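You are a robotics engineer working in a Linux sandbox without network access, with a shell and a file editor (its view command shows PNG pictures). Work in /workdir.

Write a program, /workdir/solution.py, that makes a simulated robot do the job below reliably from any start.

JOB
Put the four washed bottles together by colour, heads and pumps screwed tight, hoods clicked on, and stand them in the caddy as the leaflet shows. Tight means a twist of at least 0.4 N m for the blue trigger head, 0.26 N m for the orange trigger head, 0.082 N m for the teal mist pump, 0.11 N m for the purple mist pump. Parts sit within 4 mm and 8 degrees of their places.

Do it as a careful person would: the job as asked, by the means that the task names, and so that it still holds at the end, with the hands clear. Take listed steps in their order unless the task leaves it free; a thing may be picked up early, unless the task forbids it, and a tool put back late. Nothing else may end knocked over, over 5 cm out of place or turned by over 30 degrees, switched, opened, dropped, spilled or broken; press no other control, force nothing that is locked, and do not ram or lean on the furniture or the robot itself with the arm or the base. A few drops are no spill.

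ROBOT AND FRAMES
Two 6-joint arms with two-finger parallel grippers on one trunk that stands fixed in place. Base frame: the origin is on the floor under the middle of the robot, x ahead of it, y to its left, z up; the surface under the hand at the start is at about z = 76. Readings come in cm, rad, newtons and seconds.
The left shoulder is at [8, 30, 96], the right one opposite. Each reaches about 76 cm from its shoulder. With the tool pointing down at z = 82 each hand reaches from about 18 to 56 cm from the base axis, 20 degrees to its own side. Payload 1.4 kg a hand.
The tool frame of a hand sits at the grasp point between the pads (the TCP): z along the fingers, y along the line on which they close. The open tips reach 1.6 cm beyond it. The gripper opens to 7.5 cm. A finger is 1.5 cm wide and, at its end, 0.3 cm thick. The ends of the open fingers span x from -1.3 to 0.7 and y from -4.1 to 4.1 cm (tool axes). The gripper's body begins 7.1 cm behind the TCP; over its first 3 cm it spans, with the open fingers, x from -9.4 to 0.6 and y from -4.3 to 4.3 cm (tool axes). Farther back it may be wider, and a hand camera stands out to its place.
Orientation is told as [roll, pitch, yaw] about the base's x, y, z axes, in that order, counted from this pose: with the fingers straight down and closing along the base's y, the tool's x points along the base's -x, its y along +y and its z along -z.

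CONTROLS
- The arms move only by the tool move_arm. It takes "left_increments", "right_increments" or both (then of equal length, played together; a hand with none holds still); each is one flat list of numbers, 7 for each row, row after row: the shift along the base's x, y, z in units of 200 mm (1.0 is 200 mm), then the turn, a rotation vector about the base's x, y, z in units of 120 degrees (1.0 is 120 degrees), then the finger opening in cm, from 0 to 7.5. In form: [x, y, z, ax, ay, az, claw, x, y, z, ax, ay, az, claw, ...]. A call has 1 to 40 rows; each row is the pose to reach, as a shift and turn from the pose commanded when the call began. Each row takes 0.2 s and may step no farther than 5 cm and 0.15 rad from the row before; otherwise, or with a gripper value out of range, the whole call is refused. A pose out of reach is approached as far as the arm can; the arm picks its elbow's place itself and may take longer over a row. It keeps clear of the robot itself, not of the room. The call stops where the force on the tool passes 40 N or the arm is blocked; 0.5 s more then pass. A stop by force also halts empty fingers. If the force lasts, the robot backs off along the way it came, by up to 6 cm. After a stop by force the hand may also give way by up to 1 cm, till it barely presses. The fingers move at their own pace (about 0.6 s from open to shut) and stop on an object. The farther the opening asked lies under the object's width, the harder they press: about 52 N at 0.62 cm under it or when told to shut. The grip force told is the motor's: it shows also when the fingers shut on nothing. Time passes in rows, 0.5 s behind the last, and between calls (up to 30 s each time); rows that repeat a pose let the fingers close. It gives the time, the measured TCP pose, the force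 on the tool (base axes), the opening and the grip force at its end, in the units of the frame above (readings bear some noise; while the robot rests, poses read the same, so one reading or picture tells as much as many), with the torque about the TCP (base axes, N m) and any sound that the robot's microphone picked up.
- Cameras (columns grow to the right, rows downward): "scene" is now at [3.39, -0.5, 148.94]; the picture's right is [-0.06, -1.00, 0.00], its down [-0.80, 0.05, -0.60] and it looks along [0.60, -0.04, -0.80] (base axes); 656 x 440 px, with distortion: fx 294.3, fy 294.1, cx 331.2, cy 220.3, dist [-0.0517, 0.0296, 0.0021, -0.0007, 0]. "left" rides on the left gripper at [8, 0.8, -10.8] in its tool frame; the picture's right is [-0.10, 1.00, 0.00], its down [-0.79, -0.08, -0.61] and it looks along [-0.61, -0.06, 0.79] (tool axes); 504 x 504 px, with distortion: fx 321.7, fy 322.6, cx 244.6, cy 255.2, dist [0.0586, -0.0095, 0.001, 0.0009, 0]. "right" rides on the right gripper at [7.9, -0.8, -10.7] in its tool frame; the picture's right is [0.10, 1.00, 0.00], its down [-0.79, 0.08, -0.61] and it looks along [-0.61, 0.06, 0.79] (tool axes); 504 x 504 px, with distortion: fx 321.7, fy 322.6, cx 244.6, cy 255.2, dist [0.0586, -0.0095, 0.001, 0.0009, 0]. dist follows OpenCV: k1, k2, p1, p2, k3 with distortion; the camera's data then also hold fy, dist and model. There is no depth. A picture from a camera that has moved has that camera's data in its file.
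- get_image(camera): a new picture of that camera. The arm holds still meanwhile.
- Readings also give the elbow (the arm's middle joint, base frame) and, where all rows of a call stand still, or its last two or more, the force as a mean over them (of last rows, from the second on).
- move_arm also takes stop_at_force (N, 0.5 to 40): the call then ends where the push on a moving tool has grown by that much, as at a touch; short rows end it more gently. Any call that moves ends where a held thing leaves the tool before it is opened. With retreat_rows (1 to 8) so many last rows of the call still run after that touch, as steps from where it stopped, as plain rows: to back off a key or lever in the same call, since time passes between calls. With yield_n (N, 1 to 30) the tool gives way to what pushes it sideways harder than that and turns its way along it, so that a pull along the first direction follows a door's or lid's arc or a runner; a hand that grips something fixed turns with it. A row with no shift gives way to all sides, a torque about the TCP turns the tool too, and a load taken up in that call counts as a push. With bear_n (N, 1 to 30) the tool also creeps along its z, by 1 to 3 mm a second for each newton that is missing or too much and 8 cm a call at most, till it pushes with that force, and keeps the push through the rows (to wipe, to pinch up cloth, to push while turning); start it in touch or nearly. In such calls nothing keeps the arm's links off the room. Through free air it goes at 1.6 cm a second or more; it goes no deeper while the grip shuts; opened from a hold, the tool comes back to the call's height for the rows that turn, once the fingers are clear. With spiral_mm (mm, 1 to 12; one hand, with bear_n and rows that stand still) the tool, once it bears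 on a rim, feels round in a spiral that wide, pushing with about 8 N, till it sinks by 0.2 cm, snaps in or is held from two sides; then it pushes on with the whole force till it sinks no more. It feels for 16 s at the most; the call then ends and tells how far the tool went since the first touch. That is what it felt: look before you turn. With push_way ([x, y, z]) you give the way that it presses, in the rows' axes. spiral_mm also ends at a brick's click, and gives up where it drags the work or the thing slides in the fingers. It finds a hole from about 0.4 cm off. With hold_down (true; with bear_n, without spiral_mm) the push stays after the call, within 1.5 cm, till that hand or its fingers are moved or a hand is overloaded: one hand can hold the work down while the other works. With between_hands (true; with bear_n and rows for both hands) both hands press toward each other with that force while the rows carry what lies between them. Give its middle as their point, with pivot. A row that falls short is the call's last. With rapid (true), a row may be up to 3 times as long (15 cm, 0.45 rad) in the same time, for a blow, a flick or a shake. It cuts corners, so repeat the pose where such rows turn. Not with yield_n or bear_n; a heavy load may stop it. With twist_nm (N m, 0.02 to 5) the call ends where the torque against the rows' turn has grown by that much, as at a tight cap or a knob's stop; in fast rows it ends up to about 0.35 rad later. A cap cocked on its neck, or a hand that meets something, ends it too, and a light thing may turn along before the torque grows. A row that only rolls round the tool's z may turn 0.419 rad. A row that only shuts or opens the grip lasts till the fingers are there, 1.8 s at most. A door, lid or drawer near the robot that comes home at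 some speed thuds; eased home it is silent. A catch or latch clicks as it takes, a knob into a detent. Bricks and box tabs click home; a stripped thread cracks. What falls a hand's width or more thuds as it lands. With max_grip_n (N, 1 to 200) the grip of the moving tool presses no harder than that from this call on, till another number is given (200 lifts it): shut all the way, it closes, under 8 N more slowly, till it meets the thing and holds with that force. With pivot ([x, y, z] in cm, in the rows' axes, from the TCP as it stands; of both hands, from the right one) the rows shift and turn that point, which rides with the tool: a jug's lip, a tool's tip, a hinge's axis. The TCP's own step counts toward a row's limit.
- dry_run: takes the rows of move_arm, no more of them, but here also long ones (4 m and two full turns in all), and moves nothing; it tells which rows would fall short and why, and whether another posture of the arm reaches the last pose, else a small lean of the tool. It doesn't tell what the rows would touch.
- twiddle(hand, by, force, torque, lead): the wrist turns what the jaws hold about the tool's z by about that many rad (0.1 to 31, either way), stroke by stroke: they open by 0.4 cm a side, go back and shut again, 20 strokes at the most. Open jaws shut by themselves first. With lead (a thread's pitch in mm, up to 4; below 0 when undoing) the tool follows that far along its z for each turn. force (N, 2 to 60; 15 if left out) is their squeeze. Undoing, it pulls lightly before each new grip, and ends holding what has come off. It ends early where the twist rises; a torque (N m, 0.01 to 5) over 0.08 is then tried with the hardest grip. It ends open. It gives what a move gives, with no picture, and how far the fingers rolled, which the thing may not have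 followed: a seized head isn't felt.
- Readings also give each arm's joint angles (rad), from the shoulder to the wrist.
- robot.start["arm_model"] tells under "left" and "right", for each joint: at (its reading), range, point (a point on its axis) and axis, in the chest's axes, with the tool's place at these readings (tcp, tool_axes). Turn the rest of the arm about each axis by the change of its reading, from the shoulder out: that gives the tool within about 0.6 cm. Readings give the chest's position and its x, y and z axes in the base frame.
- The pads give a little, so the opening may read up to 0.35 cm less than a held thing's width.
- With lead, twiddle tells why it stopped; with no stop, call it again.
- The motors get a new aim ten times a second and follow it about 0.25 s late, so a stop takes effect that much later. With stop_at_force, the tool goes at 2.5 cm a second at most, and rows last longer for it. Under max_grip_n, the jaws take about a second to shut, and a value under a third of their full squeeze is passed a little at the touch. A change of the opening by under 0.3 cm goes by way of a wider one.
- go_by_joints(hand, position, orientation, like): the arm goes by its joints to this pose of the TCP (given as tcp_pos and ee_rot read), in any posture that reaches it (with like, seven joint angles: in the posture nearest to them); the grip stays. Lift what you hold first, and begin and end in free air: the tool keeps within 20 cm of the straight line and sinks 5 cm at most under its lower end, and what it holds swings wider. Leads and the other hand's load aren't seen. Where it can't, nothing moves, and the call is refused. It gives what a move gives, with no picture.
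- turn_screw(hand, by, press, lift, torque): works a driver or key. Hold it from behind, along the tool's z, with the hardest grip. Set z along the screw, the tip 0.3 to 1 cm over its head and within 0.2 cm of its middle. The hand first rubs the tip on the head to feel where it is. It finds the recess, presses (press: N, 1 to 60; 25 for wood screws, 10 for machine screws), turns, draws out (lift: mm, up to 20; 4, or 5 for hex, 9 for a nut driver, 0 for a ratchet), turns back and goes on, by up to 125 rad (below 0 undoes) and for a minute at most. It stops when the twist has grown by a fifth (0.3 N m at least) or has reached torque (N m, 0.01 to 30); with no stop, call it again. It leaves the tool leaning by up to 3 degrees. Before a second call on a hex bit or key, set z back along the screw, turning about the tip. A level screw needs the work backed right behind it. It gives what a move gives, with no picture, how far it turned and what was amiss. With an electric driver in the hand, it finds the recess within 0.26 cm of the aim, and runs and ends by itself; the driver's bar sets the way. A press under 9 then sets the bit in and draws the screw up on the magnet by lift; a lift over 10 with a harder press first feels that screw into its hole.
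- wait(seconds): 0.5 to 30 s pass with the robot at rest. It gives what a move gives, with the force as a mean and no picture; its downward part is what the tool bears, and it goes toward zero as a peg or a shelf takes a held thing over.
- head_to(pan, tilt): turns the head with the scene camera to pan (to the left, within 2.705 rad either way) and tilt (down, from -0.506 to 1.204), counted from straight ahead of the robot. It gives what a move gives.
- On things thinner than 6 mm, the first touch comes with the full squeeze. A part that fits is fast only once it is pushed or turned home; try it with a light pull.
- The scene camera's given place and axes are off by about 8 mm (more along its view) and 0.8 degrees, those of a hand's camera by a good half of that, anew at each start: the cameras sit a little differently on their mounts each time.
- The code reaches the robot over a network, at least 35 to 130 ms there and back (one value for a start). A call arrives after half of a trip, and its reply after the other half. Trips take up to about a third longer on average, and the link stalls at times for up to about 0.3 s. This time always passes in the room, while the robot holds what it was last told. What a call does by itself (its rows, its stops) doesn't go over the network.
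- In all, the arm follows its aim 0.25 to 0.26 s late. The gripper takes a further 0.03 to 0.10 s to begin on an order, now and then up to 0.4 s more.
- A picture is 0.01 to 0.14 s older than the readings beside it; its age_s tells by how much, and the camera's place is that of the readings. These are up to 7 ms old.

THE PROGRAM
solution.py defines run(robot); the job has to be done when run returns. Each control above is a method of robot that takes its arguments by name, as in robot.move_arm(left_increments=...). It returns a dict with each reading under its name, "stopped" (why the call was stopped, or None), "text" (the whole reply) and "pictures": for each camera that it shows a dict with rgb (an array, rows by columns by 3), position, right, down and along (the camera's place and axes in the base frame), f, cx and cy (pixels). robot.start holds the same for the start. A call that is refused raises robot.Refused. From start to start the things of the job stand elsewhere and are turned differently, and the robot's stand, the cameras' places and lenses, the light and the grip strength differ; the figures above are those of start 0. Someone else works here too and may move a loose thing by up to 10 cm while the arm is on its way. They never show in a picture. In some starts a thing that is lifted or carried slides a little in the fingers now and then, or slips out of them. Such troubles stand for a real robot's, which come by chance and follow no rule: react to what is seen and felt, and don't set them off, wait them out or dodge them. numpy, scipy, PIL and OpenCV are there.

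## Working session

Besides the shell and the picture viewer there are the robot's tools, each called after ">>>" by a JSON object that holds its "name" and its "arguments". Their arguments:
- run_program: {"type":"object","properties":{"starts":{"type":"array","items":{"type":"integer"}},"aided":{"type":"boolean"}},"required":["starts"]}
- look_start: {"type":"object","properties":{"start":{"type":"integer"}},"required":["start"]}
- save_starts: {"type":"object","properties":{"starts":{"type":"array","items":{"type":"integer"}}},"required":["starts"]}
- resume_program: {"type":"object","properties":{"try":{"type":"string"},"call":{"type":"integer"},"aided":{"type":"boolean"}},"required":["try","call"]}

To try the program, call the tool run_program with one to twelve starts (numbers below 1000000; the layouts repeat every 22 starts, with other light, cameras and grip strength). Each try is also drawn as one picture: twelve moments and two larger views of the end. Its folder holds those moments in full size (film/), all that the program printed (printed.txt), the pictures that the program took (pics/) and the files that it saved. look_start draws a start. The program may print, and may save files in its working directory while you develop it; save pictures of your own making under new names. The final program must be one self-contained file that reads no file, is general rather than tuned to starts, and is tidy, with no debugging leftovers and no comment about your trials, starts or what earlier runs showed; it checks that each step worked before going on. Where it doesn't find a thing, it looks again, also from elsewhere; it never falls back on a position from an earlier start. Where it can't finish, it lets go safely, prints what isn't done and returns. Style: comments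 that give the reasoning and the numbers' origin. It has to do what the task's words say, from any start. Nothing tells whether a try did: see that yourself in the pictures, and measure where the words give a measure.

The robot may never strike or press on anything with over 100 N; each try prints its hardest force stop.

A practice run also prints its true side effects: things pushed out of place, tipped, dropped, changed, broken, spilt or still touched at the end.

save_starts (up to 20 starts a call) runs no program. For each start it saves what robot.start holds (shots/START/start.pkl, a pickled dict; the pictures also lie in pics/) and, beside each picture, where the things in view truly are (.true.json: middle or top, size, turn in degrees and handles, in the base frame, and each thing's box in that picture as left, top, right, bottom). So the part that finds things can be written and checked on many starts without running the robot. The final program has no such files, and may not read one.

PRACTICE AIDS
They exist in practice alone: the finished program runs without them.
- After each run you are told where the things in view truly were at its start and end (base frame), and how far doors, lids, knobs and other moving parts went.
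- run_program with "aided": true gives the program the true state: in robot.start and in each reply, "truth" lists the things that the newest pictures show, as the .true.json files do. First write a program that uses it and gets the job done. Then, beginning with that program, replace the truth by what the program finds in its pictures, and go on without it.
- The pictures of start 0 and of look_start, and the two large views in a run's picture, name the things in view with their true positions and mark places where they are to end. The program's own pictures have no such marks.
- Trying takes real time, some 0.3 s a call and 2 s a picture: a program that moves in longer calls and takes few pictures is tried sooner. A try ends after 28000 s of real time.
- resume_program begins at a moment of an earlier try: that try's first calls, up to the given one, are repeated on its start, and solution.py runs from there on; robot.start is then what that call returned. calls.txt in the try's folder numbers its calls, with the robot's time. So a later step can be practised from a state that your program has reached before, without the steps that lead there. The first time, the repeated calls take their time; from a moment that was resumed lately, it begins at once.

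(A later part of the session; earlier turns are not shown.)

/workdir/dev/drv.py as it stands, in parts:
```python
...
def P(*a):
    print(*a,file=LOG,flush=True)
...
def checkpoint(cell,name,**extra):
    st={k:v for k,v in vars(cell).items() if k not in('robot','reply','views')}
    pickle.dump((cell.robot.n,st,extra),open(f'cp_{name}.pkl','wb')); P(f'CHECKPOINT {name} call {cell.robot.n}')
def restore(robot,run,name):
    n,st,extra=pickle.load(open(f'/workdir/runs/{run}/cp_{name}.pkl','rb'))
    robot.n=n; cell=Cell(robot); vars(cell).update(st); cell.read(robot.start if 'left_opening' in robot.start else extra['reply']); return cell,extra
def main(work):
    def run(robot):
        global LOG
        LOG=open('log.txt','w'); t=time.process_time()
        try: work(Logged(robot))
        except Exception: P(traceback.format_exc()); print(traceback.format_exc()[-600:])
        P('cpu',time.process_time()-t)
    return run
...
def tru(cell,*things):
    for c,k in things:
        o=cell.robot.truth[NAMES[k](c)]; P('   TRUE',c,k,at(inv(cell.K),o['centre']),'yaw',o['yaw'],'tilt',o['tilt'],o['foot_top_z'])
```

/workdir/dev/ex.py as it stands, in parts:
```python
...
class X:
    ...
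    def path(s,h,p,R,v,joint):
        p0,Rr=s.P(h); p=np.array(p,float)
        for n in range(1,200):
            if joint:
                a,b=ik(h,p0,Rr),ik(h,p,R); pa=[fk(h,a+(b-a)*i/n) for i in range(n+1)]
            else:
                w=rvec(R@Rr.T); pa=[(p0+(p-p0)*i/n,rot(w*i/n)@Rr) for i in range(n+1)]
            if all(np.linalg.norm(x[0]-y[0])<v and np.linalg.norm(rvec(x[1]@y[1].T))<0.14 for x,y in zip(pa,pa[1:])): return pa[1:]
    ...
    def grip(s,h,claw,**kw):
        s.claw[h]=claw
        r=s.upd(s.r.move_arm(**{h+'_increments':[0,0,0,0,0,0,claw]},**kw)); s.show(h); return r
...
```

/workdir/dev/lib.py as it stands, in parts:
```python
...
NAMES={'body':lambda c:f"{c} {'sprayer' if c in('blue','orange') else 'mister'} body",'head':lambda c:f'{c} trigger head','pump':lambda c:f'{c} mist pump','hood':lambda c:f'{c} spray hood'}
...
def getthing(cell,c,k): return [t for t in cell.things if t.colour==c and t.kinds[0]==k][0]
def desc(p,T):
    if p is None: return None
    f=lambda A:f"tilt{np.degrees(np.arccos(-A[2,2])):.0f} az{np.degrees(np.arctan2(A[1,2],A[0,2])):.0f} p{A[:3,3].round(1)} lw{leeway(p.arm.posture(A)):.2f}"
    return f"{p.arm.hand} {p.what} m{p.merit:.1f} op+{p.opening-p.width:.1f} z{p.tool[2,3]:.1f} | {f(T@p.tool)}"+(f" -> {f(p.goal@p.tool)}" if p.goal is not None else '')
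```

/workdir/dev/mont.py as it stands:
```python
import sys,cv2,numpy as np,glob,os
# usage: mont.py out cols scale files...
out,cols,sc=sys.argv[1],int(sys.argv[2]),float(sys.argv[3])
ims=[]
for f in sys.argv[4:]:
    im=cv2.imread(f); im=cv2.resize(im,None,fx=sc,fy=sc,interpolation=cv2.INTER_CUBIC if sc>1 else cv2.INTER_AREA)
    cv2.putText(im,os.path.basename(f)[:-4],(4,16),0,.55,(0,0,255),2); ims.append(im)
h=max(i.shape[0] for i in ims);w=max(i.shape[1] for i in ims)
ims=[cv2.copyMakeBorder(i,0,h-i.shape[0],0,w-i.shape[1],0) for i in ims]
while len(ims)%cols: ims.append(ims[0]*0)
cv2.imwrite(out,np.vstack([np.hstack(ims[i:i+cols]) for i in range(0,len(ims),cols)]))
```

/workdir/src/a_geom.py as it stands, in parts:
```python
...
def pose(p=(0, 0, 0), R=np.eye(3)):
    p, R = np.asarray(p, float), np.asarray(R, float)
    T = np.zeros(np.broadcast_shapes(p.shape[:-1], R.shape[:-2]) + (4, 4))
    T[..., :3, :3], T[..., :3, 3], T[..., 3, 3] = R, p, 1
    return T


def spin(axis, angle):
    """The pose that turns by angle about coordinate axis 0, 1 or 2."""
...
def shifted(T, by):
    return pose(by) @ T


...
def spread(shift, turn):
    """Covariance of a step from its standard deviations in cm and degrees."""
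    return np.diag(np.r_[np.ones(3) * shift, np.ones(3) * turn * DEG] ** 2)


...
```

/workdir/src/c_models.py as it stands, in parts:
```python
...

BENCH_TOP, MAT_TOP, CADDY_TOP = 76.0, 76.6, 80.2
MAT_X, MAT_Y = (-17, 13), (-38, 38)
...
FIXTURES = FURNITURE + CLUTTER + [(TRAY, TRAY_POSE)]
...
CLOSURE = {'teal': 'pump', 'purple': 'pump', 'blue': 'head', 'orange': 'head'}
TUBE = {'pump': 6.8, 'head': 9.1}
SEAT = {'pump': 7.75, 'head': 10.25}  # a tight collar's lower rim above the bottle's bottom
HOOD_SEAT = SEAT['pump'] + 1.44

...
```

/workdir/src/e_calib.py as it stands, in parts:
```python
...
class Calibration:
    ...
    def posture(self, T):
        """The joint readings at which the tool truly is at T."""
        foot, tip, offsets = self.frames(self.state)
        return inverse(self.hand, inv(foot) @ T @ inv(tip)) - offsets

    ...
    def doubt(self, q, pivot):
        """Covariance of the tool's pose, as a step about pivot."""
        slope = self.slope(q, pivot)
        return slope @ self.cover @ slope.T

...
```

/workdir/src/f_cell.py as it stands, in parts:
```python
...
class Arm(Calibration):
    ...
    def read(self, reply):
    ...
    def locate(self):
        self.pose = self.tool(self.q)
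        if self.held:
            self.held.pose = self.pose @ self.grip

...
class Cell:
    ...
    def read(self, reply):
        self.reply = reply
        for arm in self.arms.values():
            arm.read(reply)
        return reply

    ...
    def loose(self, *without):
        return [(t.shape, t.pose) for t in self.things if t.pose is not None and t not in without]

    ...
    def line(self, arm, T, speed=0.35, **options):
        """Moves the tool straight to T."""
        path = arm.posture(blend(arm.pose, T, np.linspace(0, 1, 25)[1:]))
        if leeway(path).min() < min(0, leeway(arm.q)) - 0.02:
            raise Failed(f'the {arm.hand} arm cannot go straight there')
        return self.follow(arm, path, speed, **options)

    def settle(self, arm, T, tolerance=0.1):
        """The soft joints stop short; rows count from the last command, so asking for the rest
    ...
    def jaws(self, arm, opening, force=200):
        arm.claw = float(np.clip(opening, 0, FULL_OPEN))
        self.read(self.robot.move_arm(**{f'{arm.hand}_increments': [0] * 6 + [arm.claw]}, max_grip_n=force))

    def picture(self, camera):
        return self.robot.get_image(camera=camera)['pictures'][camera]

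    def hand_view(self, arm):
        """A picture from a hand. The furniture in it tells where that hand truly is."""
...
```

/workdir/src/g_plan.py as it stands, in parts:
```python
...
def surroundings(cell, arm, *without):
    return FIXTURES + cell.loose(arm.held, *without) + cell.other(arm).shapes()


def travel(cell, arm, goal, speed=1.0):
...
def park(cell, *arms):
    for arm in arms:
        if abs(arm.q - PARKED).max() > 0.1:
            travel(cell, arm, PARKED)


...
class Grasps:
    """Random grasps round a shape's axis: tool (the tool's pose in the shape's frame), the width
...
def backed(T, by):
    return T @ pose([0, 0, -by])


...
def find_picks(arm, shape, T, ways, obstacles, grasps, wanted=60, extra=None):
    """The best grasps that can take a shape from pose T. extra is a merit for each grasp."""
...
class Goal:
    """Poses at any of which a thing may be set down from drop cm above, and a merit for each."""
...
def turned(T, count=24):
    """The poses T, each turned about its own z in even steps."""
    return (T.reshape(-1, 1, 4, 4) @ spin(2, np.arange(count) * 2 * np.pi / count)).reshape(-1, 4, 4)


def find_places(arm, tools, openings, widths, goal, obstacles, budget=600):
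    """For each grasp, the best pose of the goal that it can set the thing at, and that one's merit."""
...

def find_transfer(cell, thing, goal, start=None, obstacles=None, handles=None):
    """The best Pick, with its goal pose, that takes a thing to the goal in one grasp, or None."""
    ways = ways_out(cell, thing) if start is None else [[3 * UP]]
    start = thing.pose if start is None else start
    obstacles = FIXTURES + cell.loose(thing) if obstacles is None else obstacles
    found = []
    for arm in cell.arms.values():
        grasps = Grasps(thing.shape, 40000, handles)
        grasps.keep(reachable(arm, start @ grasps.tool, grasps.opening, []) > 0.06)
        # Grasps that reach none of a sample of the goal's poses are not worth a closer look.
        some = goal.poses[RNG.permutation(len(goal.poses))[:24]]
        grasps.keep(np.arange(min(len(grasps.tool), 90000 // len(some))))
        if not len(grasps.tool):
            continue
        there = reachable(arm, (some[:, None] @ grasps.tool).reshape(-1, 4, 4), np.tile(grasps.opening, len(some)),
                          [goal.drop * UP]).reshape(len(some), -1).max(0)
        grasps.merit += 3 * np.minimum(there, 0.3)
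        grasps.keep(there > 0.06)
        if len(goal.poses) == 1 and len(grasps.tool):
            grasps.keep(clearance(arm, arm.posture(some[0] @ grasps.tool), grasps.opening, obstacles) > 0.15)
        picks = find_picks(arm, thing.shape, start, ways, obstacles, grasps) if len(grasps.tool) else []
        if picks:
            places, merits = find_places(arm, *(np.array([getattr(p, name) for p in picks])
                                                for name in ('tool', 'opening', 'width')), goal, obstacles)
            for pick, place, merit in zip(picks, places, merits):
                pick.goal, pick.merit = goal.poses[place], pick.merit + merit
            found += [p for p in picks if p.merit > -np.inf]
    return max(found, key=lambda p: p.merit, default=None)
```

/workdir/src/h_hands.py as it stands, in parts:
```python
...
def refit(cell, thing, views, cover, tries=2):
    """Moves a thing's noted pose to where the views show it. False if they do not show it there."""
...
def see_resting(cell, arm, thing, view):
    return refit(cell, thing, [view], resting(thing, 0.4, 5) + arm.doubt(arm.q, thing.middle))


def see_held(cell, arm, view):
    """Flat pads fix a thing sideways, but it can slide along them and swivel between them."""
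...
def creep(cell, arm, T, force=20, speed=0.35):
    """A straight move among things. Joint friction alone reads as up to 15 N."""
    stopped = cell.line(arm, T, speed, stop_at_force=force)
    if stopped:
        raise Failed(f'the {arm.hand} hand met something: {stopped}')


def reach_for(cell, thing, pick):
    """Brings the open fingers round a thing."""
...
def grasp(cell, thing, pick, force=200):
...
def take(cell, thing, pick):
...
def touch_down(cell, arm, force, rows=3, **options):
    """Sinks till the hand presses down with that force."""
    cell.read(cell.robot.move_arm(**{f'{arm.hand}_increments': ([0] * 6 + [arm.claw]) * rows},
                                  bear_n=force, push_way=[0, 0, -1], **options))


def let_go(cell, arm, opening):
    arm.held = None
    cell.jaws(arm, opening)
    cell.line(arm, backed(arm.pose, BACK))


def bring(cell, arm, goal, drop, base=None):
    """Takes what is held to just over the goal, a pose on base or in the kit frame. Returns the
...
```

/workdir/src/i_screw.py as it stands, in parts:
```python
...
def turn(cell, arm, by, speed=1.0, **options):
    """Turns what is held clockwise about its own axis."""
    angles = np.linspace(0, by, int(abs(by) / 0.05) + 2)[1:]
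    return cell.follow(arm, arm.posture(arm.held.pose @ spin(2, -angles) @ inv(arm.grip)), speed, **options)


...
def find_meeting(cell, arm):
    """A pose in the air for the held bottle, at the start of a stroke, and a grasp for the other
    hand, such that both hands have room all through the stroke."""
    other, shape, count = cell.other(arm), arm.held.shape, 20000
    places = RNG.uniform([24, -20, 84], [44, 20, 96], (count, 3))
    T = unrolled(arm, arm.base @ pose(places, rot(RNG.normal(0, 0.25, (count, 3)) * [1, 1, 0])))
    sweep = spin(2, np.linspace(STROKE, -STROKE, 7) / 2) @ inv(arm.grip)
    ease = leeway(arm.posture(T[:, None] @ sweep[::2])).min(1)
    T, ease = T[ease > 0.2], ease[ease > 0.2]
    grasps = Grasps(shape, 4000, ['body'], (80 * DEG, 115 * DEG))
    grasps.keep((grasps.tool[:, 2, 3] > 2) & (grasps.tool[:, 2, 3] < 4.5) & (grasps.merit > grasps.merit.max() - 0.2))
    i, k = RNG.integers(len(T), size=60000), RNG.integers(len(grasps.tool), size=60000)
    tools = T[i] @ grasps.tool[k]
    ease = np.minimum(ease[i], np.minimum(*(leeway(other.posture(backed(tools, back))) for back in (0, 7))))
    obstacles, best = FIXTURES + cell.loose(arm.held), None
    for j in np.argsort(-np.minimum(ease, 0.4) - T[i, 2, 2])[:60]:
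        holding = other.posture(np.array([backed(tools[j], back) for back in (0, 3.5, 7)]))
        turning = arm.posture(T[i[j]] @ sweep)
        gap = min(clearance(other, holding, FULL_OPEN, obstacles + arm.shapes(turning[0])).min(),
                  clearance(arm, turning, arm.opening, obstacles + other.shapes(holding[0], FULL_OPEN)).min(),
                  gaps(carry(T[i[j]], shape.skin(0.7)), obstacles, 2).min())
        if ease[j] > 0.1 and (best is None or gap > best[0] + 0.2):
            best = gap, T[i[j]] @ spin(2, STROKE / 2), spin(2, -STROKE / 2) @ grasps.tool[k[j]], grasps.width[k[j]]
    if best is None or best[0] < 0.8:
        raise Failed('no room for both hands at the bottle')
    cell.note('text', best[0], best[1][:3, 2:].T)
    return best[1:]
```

```bash
cd /workdir; python - <<'E'
def sub(p,a,b):
    s=open(p).read(); assert a in s,(p,a); open(p,'w').write(s.replace(a,b))
sub('src/g_plan.py','def find_transfer(cell, thing, goal, start=None, obstacles=None, handles=None):','def find_transfer(cell, thing, goal, start=None, obstacles=None, **kind):')
sub('src/g_plan.py','Grasps(thing.shape, 40000, handles)','Grasps(thing.shape, 40000, **kind)')
E
cat > solution.py <<'E'
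import sys
sys.path.insert(0,'/workdir/dev')
from drv import *
def both(cell,a,c,tag=''):
    s=''; ax=a.held.pose[:3,2]
    for x in cell.arms.values(): s+=f" {x.hand[0]}: Tax {x.torque@ax:.2f} F{x.force} q5 {x.q[5]/DEG:.1f}"
    tr=cell.robot.truth; y1,y2=tr[NAMES['body'](c)]['yaw'],tr[NAMES[CLOSURE[c]](c)]['yaw']; s+=f" yaws {y1} {y2} rel {(y1-y2)%360}"
    P('  B',tag,s)
def transfer(cell,thing,goal,**k):
    p=find_transfer(cell,thing,goal,**k); P('PLAN',thing,desc(p,thing.pose)); take(cell,thing,p); return p
def setdown(cell,a,goal,drop,opening):
    T=bring(cell,a,goal,drop); cell.settle(a,shifted(T,(drop-.4)*UP)); creep(cell,a,shifted(T,.5*UP)); touch_down(cell,a,3); th=a.held; P('down',th.pose[:3,3],th.pose[:3,2])
    let_go(cell,a,opening); see_resting(cell,a,th,cell.hand_view(a))
def work(robot):
    cell,ex=restore(robot,'015_start15','met'); R,L=cell.arms['right'],cell.arms['left']
    b,ho=(getthing(cell,'teal',k) for k in('body','hood')); a=R
    cell.jaws(L,0,25)
    P(turn(cell,a,2.3,.7,twist_nm=.2)); both(cell,a,'teal')
    for k in range(4): turn(cell,a,.04); both(cell,a,'teal')
    cell.jaws(L,6.8); cell.line(L,backed(L.pose,7)); park(cell,L)
    g=Goal(turned(pose([-9,-8,MAT_TOP])),3); pl,m=find_places(a,inv(a.grip)[None],np.array([4.]),np.array([2.3]),g,surroundings(cell,a))
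    setdown(cell,a,g.poses[pl[0]],3,4.); tru(cell,('teal','body'),('teal','pump'))
    checkpoint(cell,'tight',reply=cell.reply)
    p=transfer(cell,ho,Goal(turned(b.pose@pose([0,0,HOOD_SEAT])),2.8),lean=(0,0)); a=p.arm
    T=bring(cell,a,inv(b.pose)@p.goal,2.8,b); creep(cell,a,shifted(T,1.*UP)); cell.settle(a,shifted(T,1.*UP))
    for f in (3,6,10,15,20,25):
        touch_down(cell,a,f); P('hood z',ho.pose[:3,3]-b.pose[:3,3]); tru(cell,('teal','hood'))
    let_go(cell,a,p.opening); b.kinds+=('hood',); cell.things.remove(ho); see_resting(cell,a,b,cell.hand_view(a)); tru(cell,('teal','body'),('teal','pump'),('teal','hood'))
    checkpoint(cell,'hood',reply=cell.reply)
    p=find_transfer(cell,b,Goal(turned(pose([0,2.8,77.1])),4.1)); P('PLAN',desc(p,b.pose))
    if p.arm is L: park(cell,R)
    take(cell,b,p); a=p.arm; setdown(cell,a,p.goal,4.1,p.opening); tru(cell,('teal','body'),('teal','pump'),('teal','hood'))
    park(cell,L,R); checkpoint(cell,'teal',reply=cell.reply)
    b,he=(getthing(cell,'blue',k) for k in('body','head'))
    p=transfer(cell,b,Goal(turned(pose([-10,-8,MAT_TOP])),3)); a=p.arm; setdown(cell,a,p.goal,3,p.opening); tru(cell,('blue','body'))
    if a is L: park(cell,L)
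    checkpoint(cell,'bluebody',reply=cell.reply)
    p=transfer(cell,he,Goal(turned(b.pose@pose([0,0,10.7])),11)); a=p.arm
    T=bring(cell,a,inv(b.pose)@p.goal,11,b); P('est',he.pose[:3,2:].T); tru(cell,('blue','body'),('blue','head'))
    creep(cell,a,shifted(T,7*UP)); cell.settle(a,shifted(T,7*UP)); creep(cell,a,shifted(T,1.6*UP));
    v=cell.hand_view(a); see_held(cell,a,v); cell.settle(a,shifted(T,1.6*UP)); tru(cell,('blue','body'),('blue','head'))
    creep(cell,a,shifted(T,.5*UP)); touch_down(cell,a,4); P('head z',he.pose[:3,3]-b.pose[:3,3],'roll',a.q[5]); tru(cell,('blue','body'),('blue','head'))
    checkpoint(cell,'head',reply=cell.reply)
    let_go(cell,a,p.opening); see_resting(cell,a,he,cell.hand_view(a)); tru(cell,('blue','body'),('blue','head'))
    checkpoint(cell,'headloose',reply=cell.reply)
run=main(work)
E
```

```text
(no output)
```

>>> {"name": "resume_program", "arguments": {"try": "runs/015_start15", "call": 93, "aided": true}}

```text
start 15: the program ran to its end; ended at 344 s after 122 calls; force stops 0; side effects: none; picture: runs/016_start15/film.png
truly, at the start (base frame, cm): blue sprayer body middle [53.8, -1.5, 82.4], turned -52.0 degrees; teal mister body middle [28.7, -25.6, 81.0], turned -163.0 degrees; purple mister body middle [36.8, 7.4, 81.0], turned -121.0 degrees; orange sprayer body middle [29.9, 0.1, 82.4], turned -38.0 degrees; blue trigger head middle [50.4, -35.0, 84.7], turned 0.0 degrees; orange trigger head middle [47.1, -51.6, 79.0], turned -122.0 degrees; teal mist pump middle [40.4, -35.3, 82.6], turned -28.0 degrees; purple mist pump middle [40.5, -42.0, 82.6], turned -90.0 degrees; teal spray hood middle [32.4, -37.8, 77.8], turned -114.0 degrees; purple spray hood middle [35.1, -46.4,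 77.8], turned 35.0 degrees; sponge middle [65.0, 38.0, 77.6]; blue gym shorts middle [45.7, 57.9, 79.5], its own corners (two of the hem, then the upper outer ends) [[46.9, 62.2, 76.1], [35.2, 61.5, 76.1], [34.0, 50.6, 76.5], [48.6, 48.1, 76.2]], the middle of its top edge [38.3, 55.3, 76.2], 18% lying open; left bench drawer middle [44.8, 8.0, 63.3], slid to 0.0 (shut 0.0, open 31.0); right bench drawer middle [44.8, -54.0, 63.3], slid to 0.0 (shut 0.0, open 31.0)
truly, at the end (base frame, cm): blue sprayer body middle [35.0, -22.8, 82.4], turned -52.0 degrees; teal mister body middle [44.6, -12.3, 81.8], turned -164.0 degrees; purple mister body middle [36.8, 7.4, 81.0], turned -121.0 degrees; orange sprayer body middle [29.9, 0.1, 82.4], turned -39.0 degrees; blue trigger head middle [34.6, -23.3, 85.6], turned 45.0 degrees; orange trigger head middle [47.1, -51.6, 79.0], turned -122.0 degrees; teal mist pump middle [44.6, -12.3, 83.3], turned -136.0 degrees; purple mist pump middle [40.5, -42.0, 82.6], turned -90.0 degrees; teal spray hood middle [44.6, -12.3, 87.7], turned -55.0 degrees; purple spray hood middle [35.1, -46.4, 77.8], turned 35.0 degrees; brown work mat middle [42.5, -15.0, 81.3], turned -90.0 degrees; bottle caddy middle [44.5, -15.0, 78.4], turned -90.0 degrees; blue gym shorts middle [45.7, 57.9, 79.5], its own corners (two of the hem, then the upper outer ends) [[46.9, 62.2, 76.1], [35.2, 61.5, 76.1], [34.0, 50.6, 76.5], [48.6, 48.1, 76.2]], the middle of its top edge [38.3, 55.3, 76.2], 18% lying open; bottle leaflet middle [68.5, -30.0, 89.3], turned -90.0 degrees; right bench drawer middle [44.8, -54.0, 63.3], slid to 0.0 (shut 0.0, open 31.0)
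truly, parts that move: left bench drawer slides from 0 (shut) to 310 (open) mm: 0 at the start, 0 to 0 on the way, 0 at the end; right bench drawer slides from 0 (shut) to 310 (open) mm: 0 at the start, 0 to 0 on the way, 0 at the end
```

```bash
cd /workdir/runs/016_start15; grep -vE "^ #[0-9]+ (pic|t[0-9.]+  [lr] n[0-9]+ .*/[0-9.]+( \{'(max_grip_n|stop_at_force)': [0-9]+\})? *$)" log.txt | cut -c1-220
```

```text
 #95 t162.6  r n29 p[32.95, 6.36, 96.65] F[2.0, 0.6, 0.8] T[-0.03, -0.02, 0.05] o2.26/59.5 {'twist_nm': 0.2} ['stopped in row 22 (right hand): the torque grew by the amount asked; the commanded pose is now the measured o
stopped in row 22 (right hand): the torque grew by the amount asked; the commanded pose is now the measured one
  B   l: Tax 0.04 F[-0.4  1.  -0.3] q5 87.2 r: Tax 0.06 F[2.  0.6 0.8] q5 23.9 yaws -132.0 -101.0 rel 329.0
  B   l: Tax -0.39 F[0.5 0.1 1.1] q5 87.1 r: Tax 0.42 F[-5.4 -4.2 -0.9] q5 24.3 yaws -132.0 -101.0 rel 329.0
  B   l: Tax -0.46 F[0.  0.4 0.1] q5 87.1 r: Tax 0.46 F[1.1 2.8 1.5] q5 26.4 yaws -135.0 -104.0 rel 329.0
  B   l: Tax -0.44 F[0.1 0.3 0.4] q5 87.2 r: Tax 0.42 F[0.8 2.9 0.3] q5 28.2 yaws -137.0 -106.0 rel 329.0
  B   l: Tax -0.43 F[ 1.1 -0.7 -0.7] q5 87.3 r: Tax 0.47 F[0.3 2.3 0.6] q5 30.0 yaws -139.0 -108.0 rel 329.0
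  fit1 teal bottle n195 sup0.97 d[0.   0.   0.03] r[-0.  -0.2  0. ] -> [-8.85 -7.93 79.62] ax[-0.01  0.01  1.  ]
 #111 t186.9  r n3 p[35.67, -23.35, 86.18] F[0.5, 0.0, 2.5] T[-0.07, -0.02, -0.01] o2.26/60.4 {'bear_n': 3, 'push_way': [0, 0, -1]}  
down [-9.05 -8.02 76.74] [ 0. -0.  1.]
  fit2 teal bottle n180 sup0.98 d[ 0.02 -0.02  0.1 ] r[-0.2 -0.5 -0. ] -> [-8.99 -8.05 76.84] ax[-0.01  0.    1.  ]
   TRUE teal body [-8.9 -8.1 81. ] yaw -179.0 tilt 0 [76.6, 85.4]
   TRUE teal pump [-8.9 -8.1 82.5] yaw -151.0 tilt 0 [77.5, 87.6]
CHECKPOINT tight call 114
PLAN teal hood right hood m10.9 op+2.2 z2.5 | tilt0 az0 p[-12.1 -22.8  79.1] lw0.52 -> tilt0 az-12 p[-9.1 -8.  88.5] lw0.54
  fit3 teal hood n70 sup1.00 d[-0.04 -0.06 -0.01] r[-0.4  0.2  0. ] -> [-12.15 -22.87  76.59] ax[0.   0.01 1.  ]
  fit4 teal hood n55 sup1.00 d[ 0.02 -0.04 -0.14] r[-0.2 -1.4  0. ] -> [-12.26 -22.9   79.26] ax[-0.02  0.01  1.  ]
  fit5 teal hood n56 sup0.98 d[0.   0.01 0.03] r[-0.2 -0.6 -0. ] -> [-8.97 -8.28 88.8 ] ax[-0.02  0.    1.  ]
  fit6 teal bottle n149 sup0.93 d[0.04 0.03 0.04] r[-0.4  0.1 -0. ] -> [-8.97 -8.07 76.89] ax[-0.    0.01  1.  ]
 #132 t213.8  r n3 p[35.43, -23.04, 89.12] F[0.0, 0.8, 0.9] T[0.0, 0.01, 0.03] o2.08/60.0 {'bear_n': 3, 'push_way': [0, 0, -1]}  
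hood z [-0.07  0.07  9.94]
   TRUE teal hood [-9.  -7.9 88.1] yaw -69.0 tilt 1 [86.9, 89.2]
 #133 t215.1  r n3 p[35.44, -22.99, 88.41] F[1.1, 0.0, 0.8] T[0.0, -0.03, 0.04] o2.08/60.3 {'bear_n': 6, 'push_way': [0, 0, -1]}  
hood z [-0.02  0.07  9.22]
   TRUE teal hood [-9.  -7.9 87.4] yaw -69.0 tilt 1 [86.2, 88.5]
 #134 t216.3  r n3 p[35.43, -22.96, 87.9] F[-0.7, -1.6, 7.8] T[-0.05, -0.04, 0.0] o2.08/60.2 {'bear_n': 10, 'push_way': [0, 0, -1]} ['heard: snap'] 
hood z [0.01 0.18 8.76]
   TRUE teal hood [-9.  -7.9 86.9] yaw -69.0 tilt 1 [85.7, 88.1]
 #135 t217.5  r n3 p[35.4, -22.94, 87.83] F[-0.5, -2.7, 15.9] T[-0.1, -0.11, 0.01] o2.08/59.6 {'bear_n': 15, 'push_way': [0, 0, -1]}  
hood z [-0.02  0.15  8.67]
   TRUE teal hood [-9.  -7.9 86.9] yaw -69.0 tilt 1 [85.7, 88.1]
 #136 t218.7  r n3 p[35.38, -22.92, 87.79] F[0.6, -3.1, 20.4] T[-0.13, -0.15, -0.02] o2.08/60.1 {'bear_n': 20, 'push_way': [0, 0, -1]}  
hood z [-0.03  0.17  8.65]
   TRUE teal hood [-9.  -7.9 86.9] yaw -69.0 tilt 1 [85.7, 88.1]
 #137 t219.9  r n3 p[35.26, -22.94, 87.71] F[1.2, -3.9, 24.2] T[-0.16, -0.12, -0.02] o2.08/60.0 {'bear_n': 25, 'push_way': [0, 0, -1]}  
hood z [-0.22  0.16  8.48]
   TRUE teal hood [-9.  -7.9 86.9] yaw -69.0 tilt 1 [85.7, 88.1]
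  fit7 teal bottle n165 sup0.96 d[-0.03  0.11  0.01] r[-0.1 -0.1  0. ] -> [-8.98 -7.97 76.9 ] ax[-0.01  0.01  1.  ]
   TRUE teal body [-9. -8. 81.] yaw -180.0 tilt 0 [76.6, 85.4]
   TRUE teal pump [-9.  -8.  82.5] yaw -151.0 tilt 0 [77.5, 87.6]
   TRUE teal hood [-9.  -8.  86.9] yaw -70.0 tilt 0 [85.7, 88.1]
CHECKPOINT hood call 140
PLAN left body m11.4 op+2.2 z5.4 | tilt39 az-35 p[-9.4 -7.6 82.3] lw0.37 -> tilt38 az-19 p[-0.5  3.  82.5] lw0.52
  fit8 teal bottle n218 sup0.97 d[ 0.19 -0.13 -0.3 ] r[ 0.9  0.9 -0. ] -> [-8.88 -8.   76.59] ax[ 0.01 -0.    1.  ]
  fit9 teal bottle n177 sup0.93 d[ 0.17 -0.13  0.28] r[0.1 0.9 0. ] -> [-9.02 -8.02 79.35] ax[ 0.03 -0.02  1.  ]
  fit10 teal bottle n194 sup0.92 d[-0.04  0.02  0.01] r[-0.1 -0.2  0. ] -> [ 0.24  2.94 81.72] ax[-0.01  0.    1.  ]
 #159 t255.1  l n3 p[44.17, -11.68, 82.24] F[-3.0, 3.5, 5.4] T[0.04, 0.08, -0.02] o3.67/59.8 {'bear_n': 3, 'push_way': [0, 0, -1]}  
down [ 0.08  2.73 77.27] [-0.  0.  1.]
  fit11 teal bottle n155 sup0.97 d[ 0.21 -0.14  0.09] r[ 0.2  0.7 -0. ] -> [ 0.22  2.61 77.36] ax[ 0.01 -0.    1.  ]
   TRUE teal body [-8.9 -8.  83.7] yaw -179.0 tilt 0 [79.3, 88.1]
   TRUE teal pump [-8.9 -8.  85.3] yaw -151.0 tilt 0 [80.2, 90.3]
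   TRUE teal hood [-8.9 -8.1 89.6] yaw -70.0 tilt 0 [88.5, 90.8]
CHECKPOINT teal call 163
PLAN blue body left body m11.5 op+1.9 z4.8 | tilt56 az-47 p[ 8.9 13.9 81.4] lw0.83 -> tilt56 az-47 p[-10.4  -7.6  81.4] lw0.73
  fit12 blue body n203 sup0.94 d[ 0.22 -0.25 -0.04] r[-0.7 -0.4 -0. ] -> [ 9.56 13.18 76.56] ax[-0.01  0.01  1.  ]
  fit13 blue body n163 sup0.94 d[-0.06  0.03 -0.02] r[ 1.3  1.3 -0. ] -> [ 9.24 13.35 79.08] ax[ 0.02 -0.02  1.  ]
  fit14 blue body n166 sup0.95 d[-0.02  0.02 -0.  ] r[0.7 0.8 0. ] -> [-10.21  -7.9   79.86] ax[ 0.02 -0.02  1.  ]
 #185 t297.1  l n3 p[34.61, -22.46, 81.47] F[-2.7, 2.9, 2.4] T[0.16, 0.13, -0.02] o5.43/59.9 {'bear_n': 3, 'push_way': [0, 0, -1]}  
down [-10.01  -8.24  76.62] [-0.  0.  1.]
  fit15 blue body n207 sup0.92 d[ 0.29 -0.05 -0.1 ] r[-0.6 -0.5 -0. ] -> [-9.68 -8.34 76.52] ax[-0.01  0.01  1.  ]
   TRUE blue body [-9.7 -8.  82.4] yaw -52.0 tilt 0 [76.6, 88.3]
CHECKPOINT bluebody call 189
PLAN blue head right shroud m11.2 op+2.2 z4.4 | tilt36 az-0 p[  5.9 -20.   91. ] lw0.85 -> tilt36 az44 p[-10.3  -8.6  91.6] lw0.74
  fit16 blue head n288 sup0.93 d[-0.05 -0.03  0.09] r[0.1 0.6 0.4] -> [  6.42 -20.03  86.69] ax[ 0.01 -0.    1.  ]
  fit17 blue head n379 sup0.87 d[-0.07 -0.03  0.1 ] r[-1.   0.7 -0.8] -> [  6.48 -20.03  96.62] ax[0.02 0.02 1.  ]
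  fit18 blue head n380 sup0.92 d[-0.02 -0.    0.02] r[ 0.2 -0.1  0.2] -> [-9.81 -8.28 98.28] ax[-0.    0.02  1.  ]
  fit19 blue body n20 sup0.95 d[0.15 0.18 0.01] r[-0.1  0.  -0. ] -> [-9.53 -8.17 76.53] ax[-0.01  0.01  1.  ]
est [[-0.01  0.01  1.  ]
 [-9.66 -7.99 98.25]]
   TRUE blue body [-9.7 -8.  82.4] yaw -52.0 tilt 0 [76.6, 88.3]
   TRUE blue head [-9.9 -8.3 96.3] yaw 45.0 tilt 1 [89.0, 103.6]
  fit20 blue head n342 sup0.90 d[ 0.03  0.02 -0.01] r[ 0.3  0.2 -0.2] -> [-9.71 -8.   88.77] ax[-0.01  0.01  1.  ]
   TRUE blue body [-9.7 -8.  82.4] yaw -52.0 tilt 0 [76.6, 88.3]
   TRUE blue head [-9.9 -8.2 86.8] yaw 45.0 tilt 1 [79.5, 94.1]
 #212 t341.2  r n3 p[34.62, -23.26, 91.24] F[-0.7, -2.0, 11.0] T[-0.22, 0.43, 0.07] o1.77/60.1 {'bear_n': 4, 'push_way': [0, 0, -1]}  
head z [-0.14  0.29 10.96] roll -0.613
   TRUE blue body [-9.5 -7.8 82.5] yaw -52.0 tilt 1 [76.6, 88.4]
   TRUE blue head [-10.   -8.3  85.6] yaw 45.0 tilt 1 [78.3, 92.9]
CHECKPOINT head call 212
  fit21 blue head n285 sup0.89 d[0.25 0.01 0.06] r[ 0.1  0.4 -0.1] -> [-9.44 -7.87 87.55] ax[0.   0.01 1.  ]
   TRUE blue body [-9.5 -7.8 82.4] yaw -52.0 tilt 0 [76.6, 88.3]
   TRUE blue head [-9.9 -8.3 85.6] yaw 45.0 tilt 0 [78.4, 92.8]
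CHECKPOINT headloose call 215
cpu 11.610673905
```

```bash
cd /workdir; python - <<'E'
def sub(p,a,b):
    s=open(p).read(); assert a in s,(p,a); open(p,'w').write(s.replace(a,b))
sub('src/c_models.py','BENCH_TOP, MAT_TOP, CADDY_TOP = 76.0, 76.6, 80.2','BENCH_TOP, MAT_TOP, CADDY_FLOOR, CADDY_TOP = 76.0, 76.6, 77.4, 80.2')
sub('src/c_models.py',"HOOD_SEAT = SEAT['pump'] + 1.44","LOOSE = {'pump': 8.1, 'head': 10.9}  # the same before the thread takes\nHOOD_SEAT = SEAT['pump'] + 1.42")
sub('src/c_models.py',"SEAT = {'pump': 7.75,","SEAT = {'pump': 7.72,")
sub('src/i_screw.py','RNG.uniform([24, -20, 84], [44, 20, 96], (count, 3))','RNG.uniform([26, -20, 81], [46, 20, 94], (count, 3))')
E
cat > solution.py <<'E'
import sys
sys.path.insert(0,'/workdir/dev')
from drv import *
def both(cell,a,c,tag=''):
    s=''; ax=a.held.pose[:3,2]
    for x in cell.arms.values(): s+=f" {x.hand[0]}: Tax {x.torque@ax:.2f} F{x.force} q5 {x.q[5]/DEG:.1f}"
    tr=cell.robot.truth; y1,y2=tr[NAMES['body'](c)]['yaw'],tr[NAMES[CLOSURE[c]](c)]['yaw']; s+=f" yaws {y1} {y2} rel {(y1-y2)%360}"
    P('  B',tag,s)
def setdown(cell,a,goal,drop,opening):
    T=bring(cell,a,goal,drop); cell.settle(a,shifted(T,(drop-.4)*UP)); creep(cell,a,shifted(T,.5*UP)); touch_down(cell,a,3); th=a.held; P('down',th.pose[:3,3],th.pose[:3,2])
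    let_go(cell,a,opening); see_resting(cell,a,th,cell.hand_view(a))
def work(robot):
    cell,ex=restore(robot,'016_start15','headloose'); R,L=cell.arms['right'],cell.arms['left']
    b,he=(getthing(cell,'blue',k) for k in('body','head')); a=R
    def st(): tru(cell,('blue','body'),('blue','head'))
    see_resting(cell,a,b,cell.hand_view(a))
    p=find_picks(a,he.shape,he.pose,[[2*UP]],FIXTURES+cell.loose(he),Grasps(he.shape,3000,['shroud'],(0,0)))[0]; P(desc(p,he.pose))
    reach_for(cell,he,p); grasp(cell,he,p); see_held(cell,a,cell.hand_view(a)); st()
    turn(cell,a,-1.85-a.q[5]); st(); touch_down(cell,a,5); P('z',he.pose[2,3])
    turn(cell,a,1.85-a.q[5],bear_n=6); st(); P('z',he.pose[2,3])
    cell.line(a,shifted(a.pose,3*UP)); v=cell.hand_view(a); st()
    see_resting(cell,a,b,v)
    b.pose=he.pose@pose([0,0,-10.6]); refit(cell,b,[v],spread(.2,1.5))
    b.kinds+=('head',); cell.things.remove(he); a.held=b; a.grip=a.grip@pose([0,0,-SEAT['head']]); a.locate()
    T,tool,width=find_meeting(cell,a)
    travel(cell,a,a.posture(T@inv(a.grip)))
    cell.jaws(L,min(7.5,width+3)); travel(cell,L,L.posture(backed(b.pose@tool,6)))
    v=cell.hand_view(L)
    refit(cell,b,[v],spread(.4,1.5)+L.doubt(L.q,b.middle),3); G=b.pose@tool
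    cell.line(L,backed(G,2)); cell.line(L,G); cell.settle(L,G); cell.jaws(L,0,35); a.locate()
    for c in ('scene','right','left'): cell.picture(c)
    both(cell,a,'blue'); checkpoint(cell,'met',reply=cell.reply)
    for s in range(4):
        q=a.q[5]
        for k in range(8):
            stop=turn(cell,a,.3,.7,twist_nm=.25); both(cell,a,'blue')
            if stop: break
        if stop: break
        cell.jaws(L,7.5); turn(cell,a,q-a.q[5]); cell.jaws(L,0,35)
    for k in range(8): turn(cell,a,.04); both(cell,a,'blue')
    cell.jaws(L,7.5); cell.line(L,backed(L.pose,7)); refit(cell,b,[cell.hand_view(L)],spread(.4,1.5)); a.locate(); park(cell,L)
    g=Goal(turned(pose([-9,-8,MAT_TOP])),2); pl,m=find_places(a,inv(a.grip)[None],np.array([4.]),np.array([2.3]),g,surroundings(cell,a))
    setdown(cell,a,g.poses[pl[0]],2,4.); st()
    checkpoint(cell,'tight',reply=cell.reply)
    p=find_transfer(cell,b,Goal(pose([0,10.2,CADDY_FLOOR])@spin(2,np.pi/2),4.1)); P('PLAN',desc(p,b.pose))
    if p.arm is L: park(cell,R)
    take(cell,b,p); a=p.arm; setdown(cell,a,p.goal,4.1,p.opening); park(cell,L,R); cell.picture('scene'); st()
run=main(work)
E
cat > dev/lg.sh <<'E'
#!/bin/bash
# short view of a run's log
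grep -vE "^ #[0-9]+ (pic|t[0-9.]+  [lr] n[0-9]+ .*/[0-9.]+( \{'[a-z_]+': [0-9.]+\})? *$)" /workdir/runs/$1/log.txt | cut -c1-${2:-220}
E
chmod +x dev/lg.sh
```

```text
(no output)
```

>>> {"name": "resume_program", "arguments": {"try": "runs/016_start15", "call": 215, "aided": true}}

```text
start 15: the program ran to its end; ended at 529 s after 111 calls; force stops 0; side effects: none; picture: runs/017_start15/film.png
truly, at the start (base frame, cm): blue sprayer body middle [53.8, -1.5, 82.4], turned -52.0 degrees; teal mister body middle [28.7, -25.6, 81.0], turned -163.0 degrees; purple mister body middle [36.8, 7.4, 81.0], turned -121.0 degrees; orange sprayer body middle [29.9, 0.1, 82.4], turned -38.0 degrees; blue trigger head middle [50.4, -35.0, 84.7], turned 0.0 degrees; orange trigger head middle [47.1, -51.6, 79.0], turned -122.0 degrees; teal mist pump middle [40.4, -35.3, 82.6], turned -28.0 degrees; purple mist pump middle [40.5, -42.0, 82.6], turned -90.0 degrees; teal spray hood middle [32.4, -37.8, 77.8], turned -114.0 degrees; purple spray hood middle [35.1, -46.4, 77.8], turned 35.0 degrees; sponge middle [65.0, 38.0, 77.6]; blue gym shorts middle [45.7, 57.9, 79.5], its own corners (two of the hem, then the upper outer ends) [[46.9, 62.2, 76.1], [35.2, 61.5, 76.1], [34.0, 50.6, 76.5], [48.6, 48.1, 76.2]], the middle of its top edge [38.3, 55.3, 76.2], 18% lying open; left bench drawer middle [44.8, 8.0, 63.3], slid to 0.0 (shut 0.0, open 31.0); right bench drawer middle [44.8, -54.0, 63.3], slid to 0.0 (shut 0.0, open 31.0)
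truly, at the end (base frame, cm): blue sprayer body middle [44.4, -5.0, 83.2], turned 1.0 degrees; teal mister body middle [44.6, -12.3, 81.8], turned -164.0 degrees; purple mister body middle [36.8, 7.4, 81.0], turned -121.0 degrees; orange sprayer body middle [29.9, 0.1, 82.4], turned -39.0 degrees; blue trigger head middle [44.4, -4.3, 85.8], turned -90.0 degrees; orange trigger head middle [47.1, -51.6, 79.0], turned -122.0 degrees; teal mist pump middle [44.6, -12.3, 83.3], turned -136.0 degrees; purple mist pump middle [40.5, -42.0, 82.6], turned -90.0 degrees; teal spray hood middle [44.6, -12.3, 87.7], turned -55.0 degrees; purple spray hood middle [35.1, -46.4, 77.8], turned 35.0 degrees; blue gym shorts middle [45.7, 57.9, 79.5], its own corners (two of the hem, then the upper outer ends) [[46.9, 62.2, 76.1], [35.2, 61.5, 76.1], [34.0, 50.6, 76.5], [48.6, 48.1, 76.2]], the middle of its top edge [38.3, 55.3, 76.2], 18% lying open
truly, parts that move: left bench drawer slides from 0 (shut) to 310 (open) mm: 0 at the start, 0 to 0 on the way, 0 at the end; right bench drawer slides from 0 (shut) to 310 (open) mm: 0 at the start, 0 to 0 on the way, 0 at the end
```

```bash
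cd /workdir; dev/lg.sh 017_start15; cd runs/017_start15; python ../../dev/mont.py ../../v/a.png 5 0.75 fits/*.jpg
```

```text
  fit1 blue body n62 sup0.87 d[-0.02  0.14  0.08] r[-0.3  0.4 -0. ] -> [-9.59 -8.06 76.61] ax[-0.    0.02  1.  ]
right shroud m6.1 op+2.2 z4.0 | tilt0 az-117 p[-9.4 -7.8 91.6] lw0.38
  fit2 blue head n275 sup0.88 d[-0.16 -0.09  0.09] r[ 0.2  0.1 -2. ] -> [-9.6  -7.95 87.64] ax[0. 0. 1.]
  fit3 blue head n226 sup0.86 d[-0.12 -0.1   0.06] r[-0.5  0.2  0.1] -> [-9.65 -7.88 87.68] ax[0.   0.01 1.  ]
   TRUE blue body [-9.6 -7.9 82.5] yaw -47.0 tilt 0 [76.6, 88.4]
   TRUE blue head [-10.1  -8.3  85.6] yaw 43.0 tilt 0 [78.4, 92.9]
   TRUE blue body [-9.7 -7.9 82.5] yaw 33.0 tilt 0 [76.7, 88.4]
   TRUE blue head [-9.3 -8.4 85.7] yaw 122.0 tilt 0 [78.5, 92.9]
 #228 t359.3  r n3 p[34.98, -23.18, 91.25] F[1.4, 2.2, 9.9] T[0.19, 0.01, -0.02] o1.82/60.3 {'bear_n': 5, 'push_way': [0, 0, -1]}  
z 87.56341739759935
   TRUE blue body [-9.7 -7.  82.5] yaw -42.0 tilt 1 [76.6, 88.4]
   TRUE blue head [-9.7 -6.5 85.5] yaw -84.0 tilt 1 [78.2, 92.8]
z 87.47682513051669
   TRUE blue body [-9.  -8.7 84.7] yaw -43.0 tilt 3 [78.7, 90.8]
   TRUE blue head [-9.1 -8.  87.7] yaw -85.0 tilt 3 [80.3, 95.1]
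  fit4 blue body n60 sup0.60 d[ 0.31 -1.38  0.02] r[-0.1 -1.4  0. ] -> [-9.13 -9.44 76.63] ax[-0.03  0.02  1.  ]
  fit5 blue body n73 sup1.00 d[0.01 0.01 0.09] r[-1.1 -0.3  0. ] -> [-9.09 -8.88 79.31] ax[-0.    0.05  1.  ]
   2.0 [[ -0.18  -0.41   0.89]
 [-13.47  31.45  83.68]]
  fit6 blue bottle n249 sup0.73 d[-0.24 -0.24 -0.39] r[-0.6  0.8 -1.5] -> [-13.84  30.96  83.26] ax[-0.17 -0.4   0.9 ]
  B   l: Tax 0.07 F[-1.8 -0.2  0.7] q5 78.3 r: Tax -0.01 F[ 0.4  0.2 -0.1] q5 -63.8 yaws 169.0 130.0 rel 39.0
CHECKPOINT met call 245
  B   l: Tax -0.02 F[-0.7 -0.7  0.2] q5 78.0 r: Tax 0.08 F[-1.7 -1.6 -1. ] q5 -48.1 yaws 169.0 115.0 rel 54.0
  B   l: Tax -0.05 F[-1.1 -0.3 -0.2] q5 77.9 r: Tax 0.05 F[-0.7 -1.6 -2.7] q5 -32.3 yaws 169.0 97.0 rel 72.0
  B   l: Tax -0.06 F[0.5 0.8 0.9] q5 77.7 r: Tax 0.05 F[-2.2 -4.3 -2.5] q5 -16.6 yaws 169.0 78.0 rel 91.0
  B   l: Tax -0.05 F[-0.4  1.7  0.9] q5 77.5 r: Tax 0.12 F[ 0.  -0.5 -2.2] q5 -0.9 yaws 169.0 59.0 rel 110.0
  B   l: Tax -0.09 F[-0.5  1.2  0.5] q5 77.6 r: Tax 0.07 F[2.1 3.  2. ] q5 14.3 yaws 169.0 41.0 rel 128.0
  B   l: Tax -0.05 F[-0.8  1.   0.2] q5 77.4 r: Tax 0.08 F[1.  1.5 1.8] q5 30.4 yaws 169.0 23.0 rel 146.0
  B   l: Tax -0.08 F[0.7 0.6 0.9] q5 77.3 r: Tax 0.14 F[-4.  -5.7 -3.3] q5 46.4 yaws 169.0 6.0 rel 163.0
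  B   l: Tax -0.02 F[-0.6 -0.1  0. ] q5 77.4 r: Tax 0.06 F[1.8 2.6 0.7] q5 63.0 yaws 169.0 -10.0 rel 179.0
  B   l: Tax -0.05 F[2.  1.  0.9] q5 77.7 r: Tax 0.07 F[-2.3 -3.9 -2.2] q5 -38.4 yaws -61.0 104.0 rel 195.0
  B   l: Tax -0.11 F[ 1.3  1.1 -0.7] q5 77.6 r: Tax 0.10 F[-2.3 -3.9 -2.7] q5 -22.7 yaws -61.0 86.0 rel 213.0
  B   l: Tax -0.07 F[1.6 1.  0.5] q5 77.3 r: Tax 0.06 F[ 0.1 -1.6  0.3] q5 -6.6 yaws -61.0 67.0 rel 232.0
  B   l: Tax -0.09 F[ 1.   1.3 -0.4] q5 77.3 r: Tax 0.09 F[2.8 4.8 3.4] q5 8.7 yaws -61.0 49.0 rel 250.0
  B   l: Tax -0.08 F[ 0.7  0.9 -1.2] q5 77.2 r: Tax 0.08 F[1.9 2.7 0.3] q5 24.8 yaws -62.0 30.0 rel 268.0
  B   l: Tax -0.08 F[ 1.1  1.2 -0.3] q5 77.1 r: Tax 0.09 F[2.2 2.9 0.8] q5 40.7 yaws -62.0 13.0 rel 285.0
  B   l: Tax -0.09 F[ 1.4  1.  -0.3] q5 77.1 r: Tax 0.12 F[-2.3 -3.2 -2.4] q5 56.9 yaws -62.0 -4.0 rel 302.0
  B   l: Tax -0.02 F[0.6 0.8 0.1] q5 77.2 r: Tax 0.11 F[3.3 2.8 1. ] q5 73.4 yaws -62.0 -20.0 rel 318.0
  B   l: Tax -0.08 F[-0.3  0.9  0.1] q5 78.2 r: Tax 0.10 F[-1.4 -3.1 -2.9] q5 -28.7 yaws 61.0 93.0 rel 328.0
  B   l: Tax -0.07 F[-0.9  1.7  0.2] q5 78.1 r: Tax 0.07 F[-2.5 -3.6 -2. ] q5 -12.8 yaws 61.0 75.0 rel 346.0
  B   l: Tax -0.04 F[ 0.9 -0.9  0.2] q5 78.0 r: Tax 0.11 F[-1.9 -5.3 -2.9] q5 2.9 yaws 61.0 56.0 rel 5.0
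  B   l: Tax -0.08 F[0.2 0.6 0.9] q5 77.9 r: Tax 0.07 F[-0.2 -0.2 -0.9] q5 18.1 yaws 61.0 38.0 rel 23.0
  B   l: Tax -0.06 F[-0.6 -0.2 -0.2] q5 77.9 r: Tax 0.10 F[2.2 2.4 1.2] q5 34.1 yaws 61.0 20.0 rel 41.0
  B   l: Tax -0.06 F[-0.8  1.8 -0.4] q5 77.9 r: Tax 0.10 F[3.4 3.9 1.9] q5 50.3 yaws 61.0 3.0 rel 58.0
  B   l: Tax -0.32 F[ 0.1  0.1 -0.1] q5 77.7 r: Tax 0.37 F[ 1.5  3.  -1.4] q5 65.3 yaws 61.0 -12.0 rel 73.0
 #275 t448.2  r n5 p[28.81, 10.41, 95.47] F[0.0, 2.1, 0.5] T[-0.04, 0.09, -0.06] o1.82/60.2 {'twist_nm': 0.25} ['stopped in row 4 (right hand): the torque grew by the amount asked; the commanded pose is now the measured 
  B   l: Tax 0.09 F[-0.1 -0.7 -0.1] q5 77.5 r: Tax -0.08 F[0.  2.1 0.5] q5 75.5 yaws 60.0 -21.0 rel 81.0
  B   l: Tax -0.24 F[ 0.4 -1.2  0.7] q5 77.5 r: Tax 0.28 F[2.4 4.5 1. ] q5 75.8 yaws 60.0 -21.0 rel 81.0
  B   l: Tax -0.46 F[ 0.1 -0.6  0. ] q5 77.3 r: Tax 0.51 F[-0.4  1.1 -0.6] q5 76.2 yaws 60.0 -22.0 rel 82.0
  B   l: Tax -0.57 F[-0.1 -0.3  0.4] q5 77.3 r: Tax 0.63 F[1.6 2.  0.7] q5 77.6 yaws 60.0 -23.0 rel 83.0
  B   l: Tax -0.62 F[-0.2 -1.4  0.8] q5 77.2 r: Tax 0.69 F[-1.6 -2.2 -2.2] q5 79.8 yaws 60.0 -25.0 rel 85.0
  B   l: Tax -0.62 F[ 0.7  0.2 -0.2] q5 77.1 r: Tax 0.70 F[1.  2.3 0.4] q5 81.8 yaws 60.0 -26.0 rel 86.0
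  B   l: Tax -0.65 F[ 0.3 -0.7 -1. ] q5 77.2 r: Tax 0.71 F[ 0.   4.  -0.1] q5 83.9 yaws 60.0 -28.0 rel 88.0
  B   l: Tax -0.69 F[ 0.3 -0.4  0.4] q5 77.3 r: Tax 0.70 F[-3.1 -0.1 -1.5] q5 86.1 yaws 60.0 -30.0 rel 90.0
  B   l: Tax -0.96 F[ 1.1 -1.   0.9] q5 77.1 r: Tax 1.02 F[-3.2 -2.6 -2.8] q5 86.8 yaws 59.0 -30.0 rel 89.0
  fit7 blue bottle n357 sup0.85 d[-0.16 -0.06 -0.37] r[ 1.1 -0.4  0.9] -> [-13.76  30.74  82.17] ax[-0.18 -0.36  0.92]
  fit8 blue bottle n294 sup0.94 d[0.06 0.03 0.03] r[ 0.5 -0.5  1.8] -> [-8.64 -8.11 78.87] ax[-0.02 -0.    1.  ]
 #296 t481.4  r n3 p[35.48, -23.3, 90.63] F[1.3, -0.7, 4.2] T[-0.04, 0.04, -0.02] o1.82/60.4 {'bear_n': 3, 'push_way': [0, 0, -1]}  
down [-8.94 -7.99 76.83] [-0. -0.  1.]
  fit9 blue bottle n275 sup0.97 d[-0.01 -0.03  0.06] r[-0.   0.1 -0.5] -> [-8.95 -8.03 76.89] ax[-0. -0.  1.]
   TRUE blue body [-8.9 -8.1 82.4] yaw 0.0 tilt 0 [76.6, 88.3]
   TRUE blue head [-8.9 -7.5 85. ] yaw -90.0 tilt 0 [77.8, 92.2]
CHECKPOINT tight call 299
PLAN left shroud m11.2 op+2.2 z14.1 | tilt50 az-90 p[-9.  -8.6 91. ] lw0.39 -> tilt50 az-90 p[-0.   9.6 91.5] lw0.62
  fit10 blue bottle n329 sup0.90 d[ 0.05 -0.03 -0.17] r[-0.1  0.1 -0.3] -> [-8.92 -8.06 76.72] ax[ 0. -0.  1.]
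  fit11 blue bottle n485 sup0.82 d[-0.09 -0.14 -0.04] r[-0.4  0.7 -0.3] -> [-9.   -8.11 79.66] ax[0.01 0.   1.  ]
  fit12 blue bottle n486 sup0.83 d[ 0.01  0.   -0.01] r[ 0.1 -0.1 -0. ] -> [-0.07 10.43 81.41] ax[ 0.   -0.01  1.  ]
 #321 t521.0  l n3 p[44.58, -5.06, 91.81] F[2.6, 0.1, 3.8] T[0.23, 0.04, 0.03] o1.72/59.6 {'bear_n': 3, 'push_way': [0, 0, -1]}  
down [-0.08 10.02 77.47] [0.   0.01 1.  ]
  fit13 blue bottle n376 sup0.88 d[-0.05  0.05  0.08] r[ 0.4 -0.3 -0.4] -> [-0.1  10.12 77.55] ax[-0. -0.  1.]
   TRUE blue body [-0.1 10.  83.2] yaw 1.0 tilt 0 [77.4, 89.1]
   TRUE blue head [-0.1 10.7 85.8] yaw -90.0 tilt 0 [78.6, 93.0]
cpu 7.278089272
```

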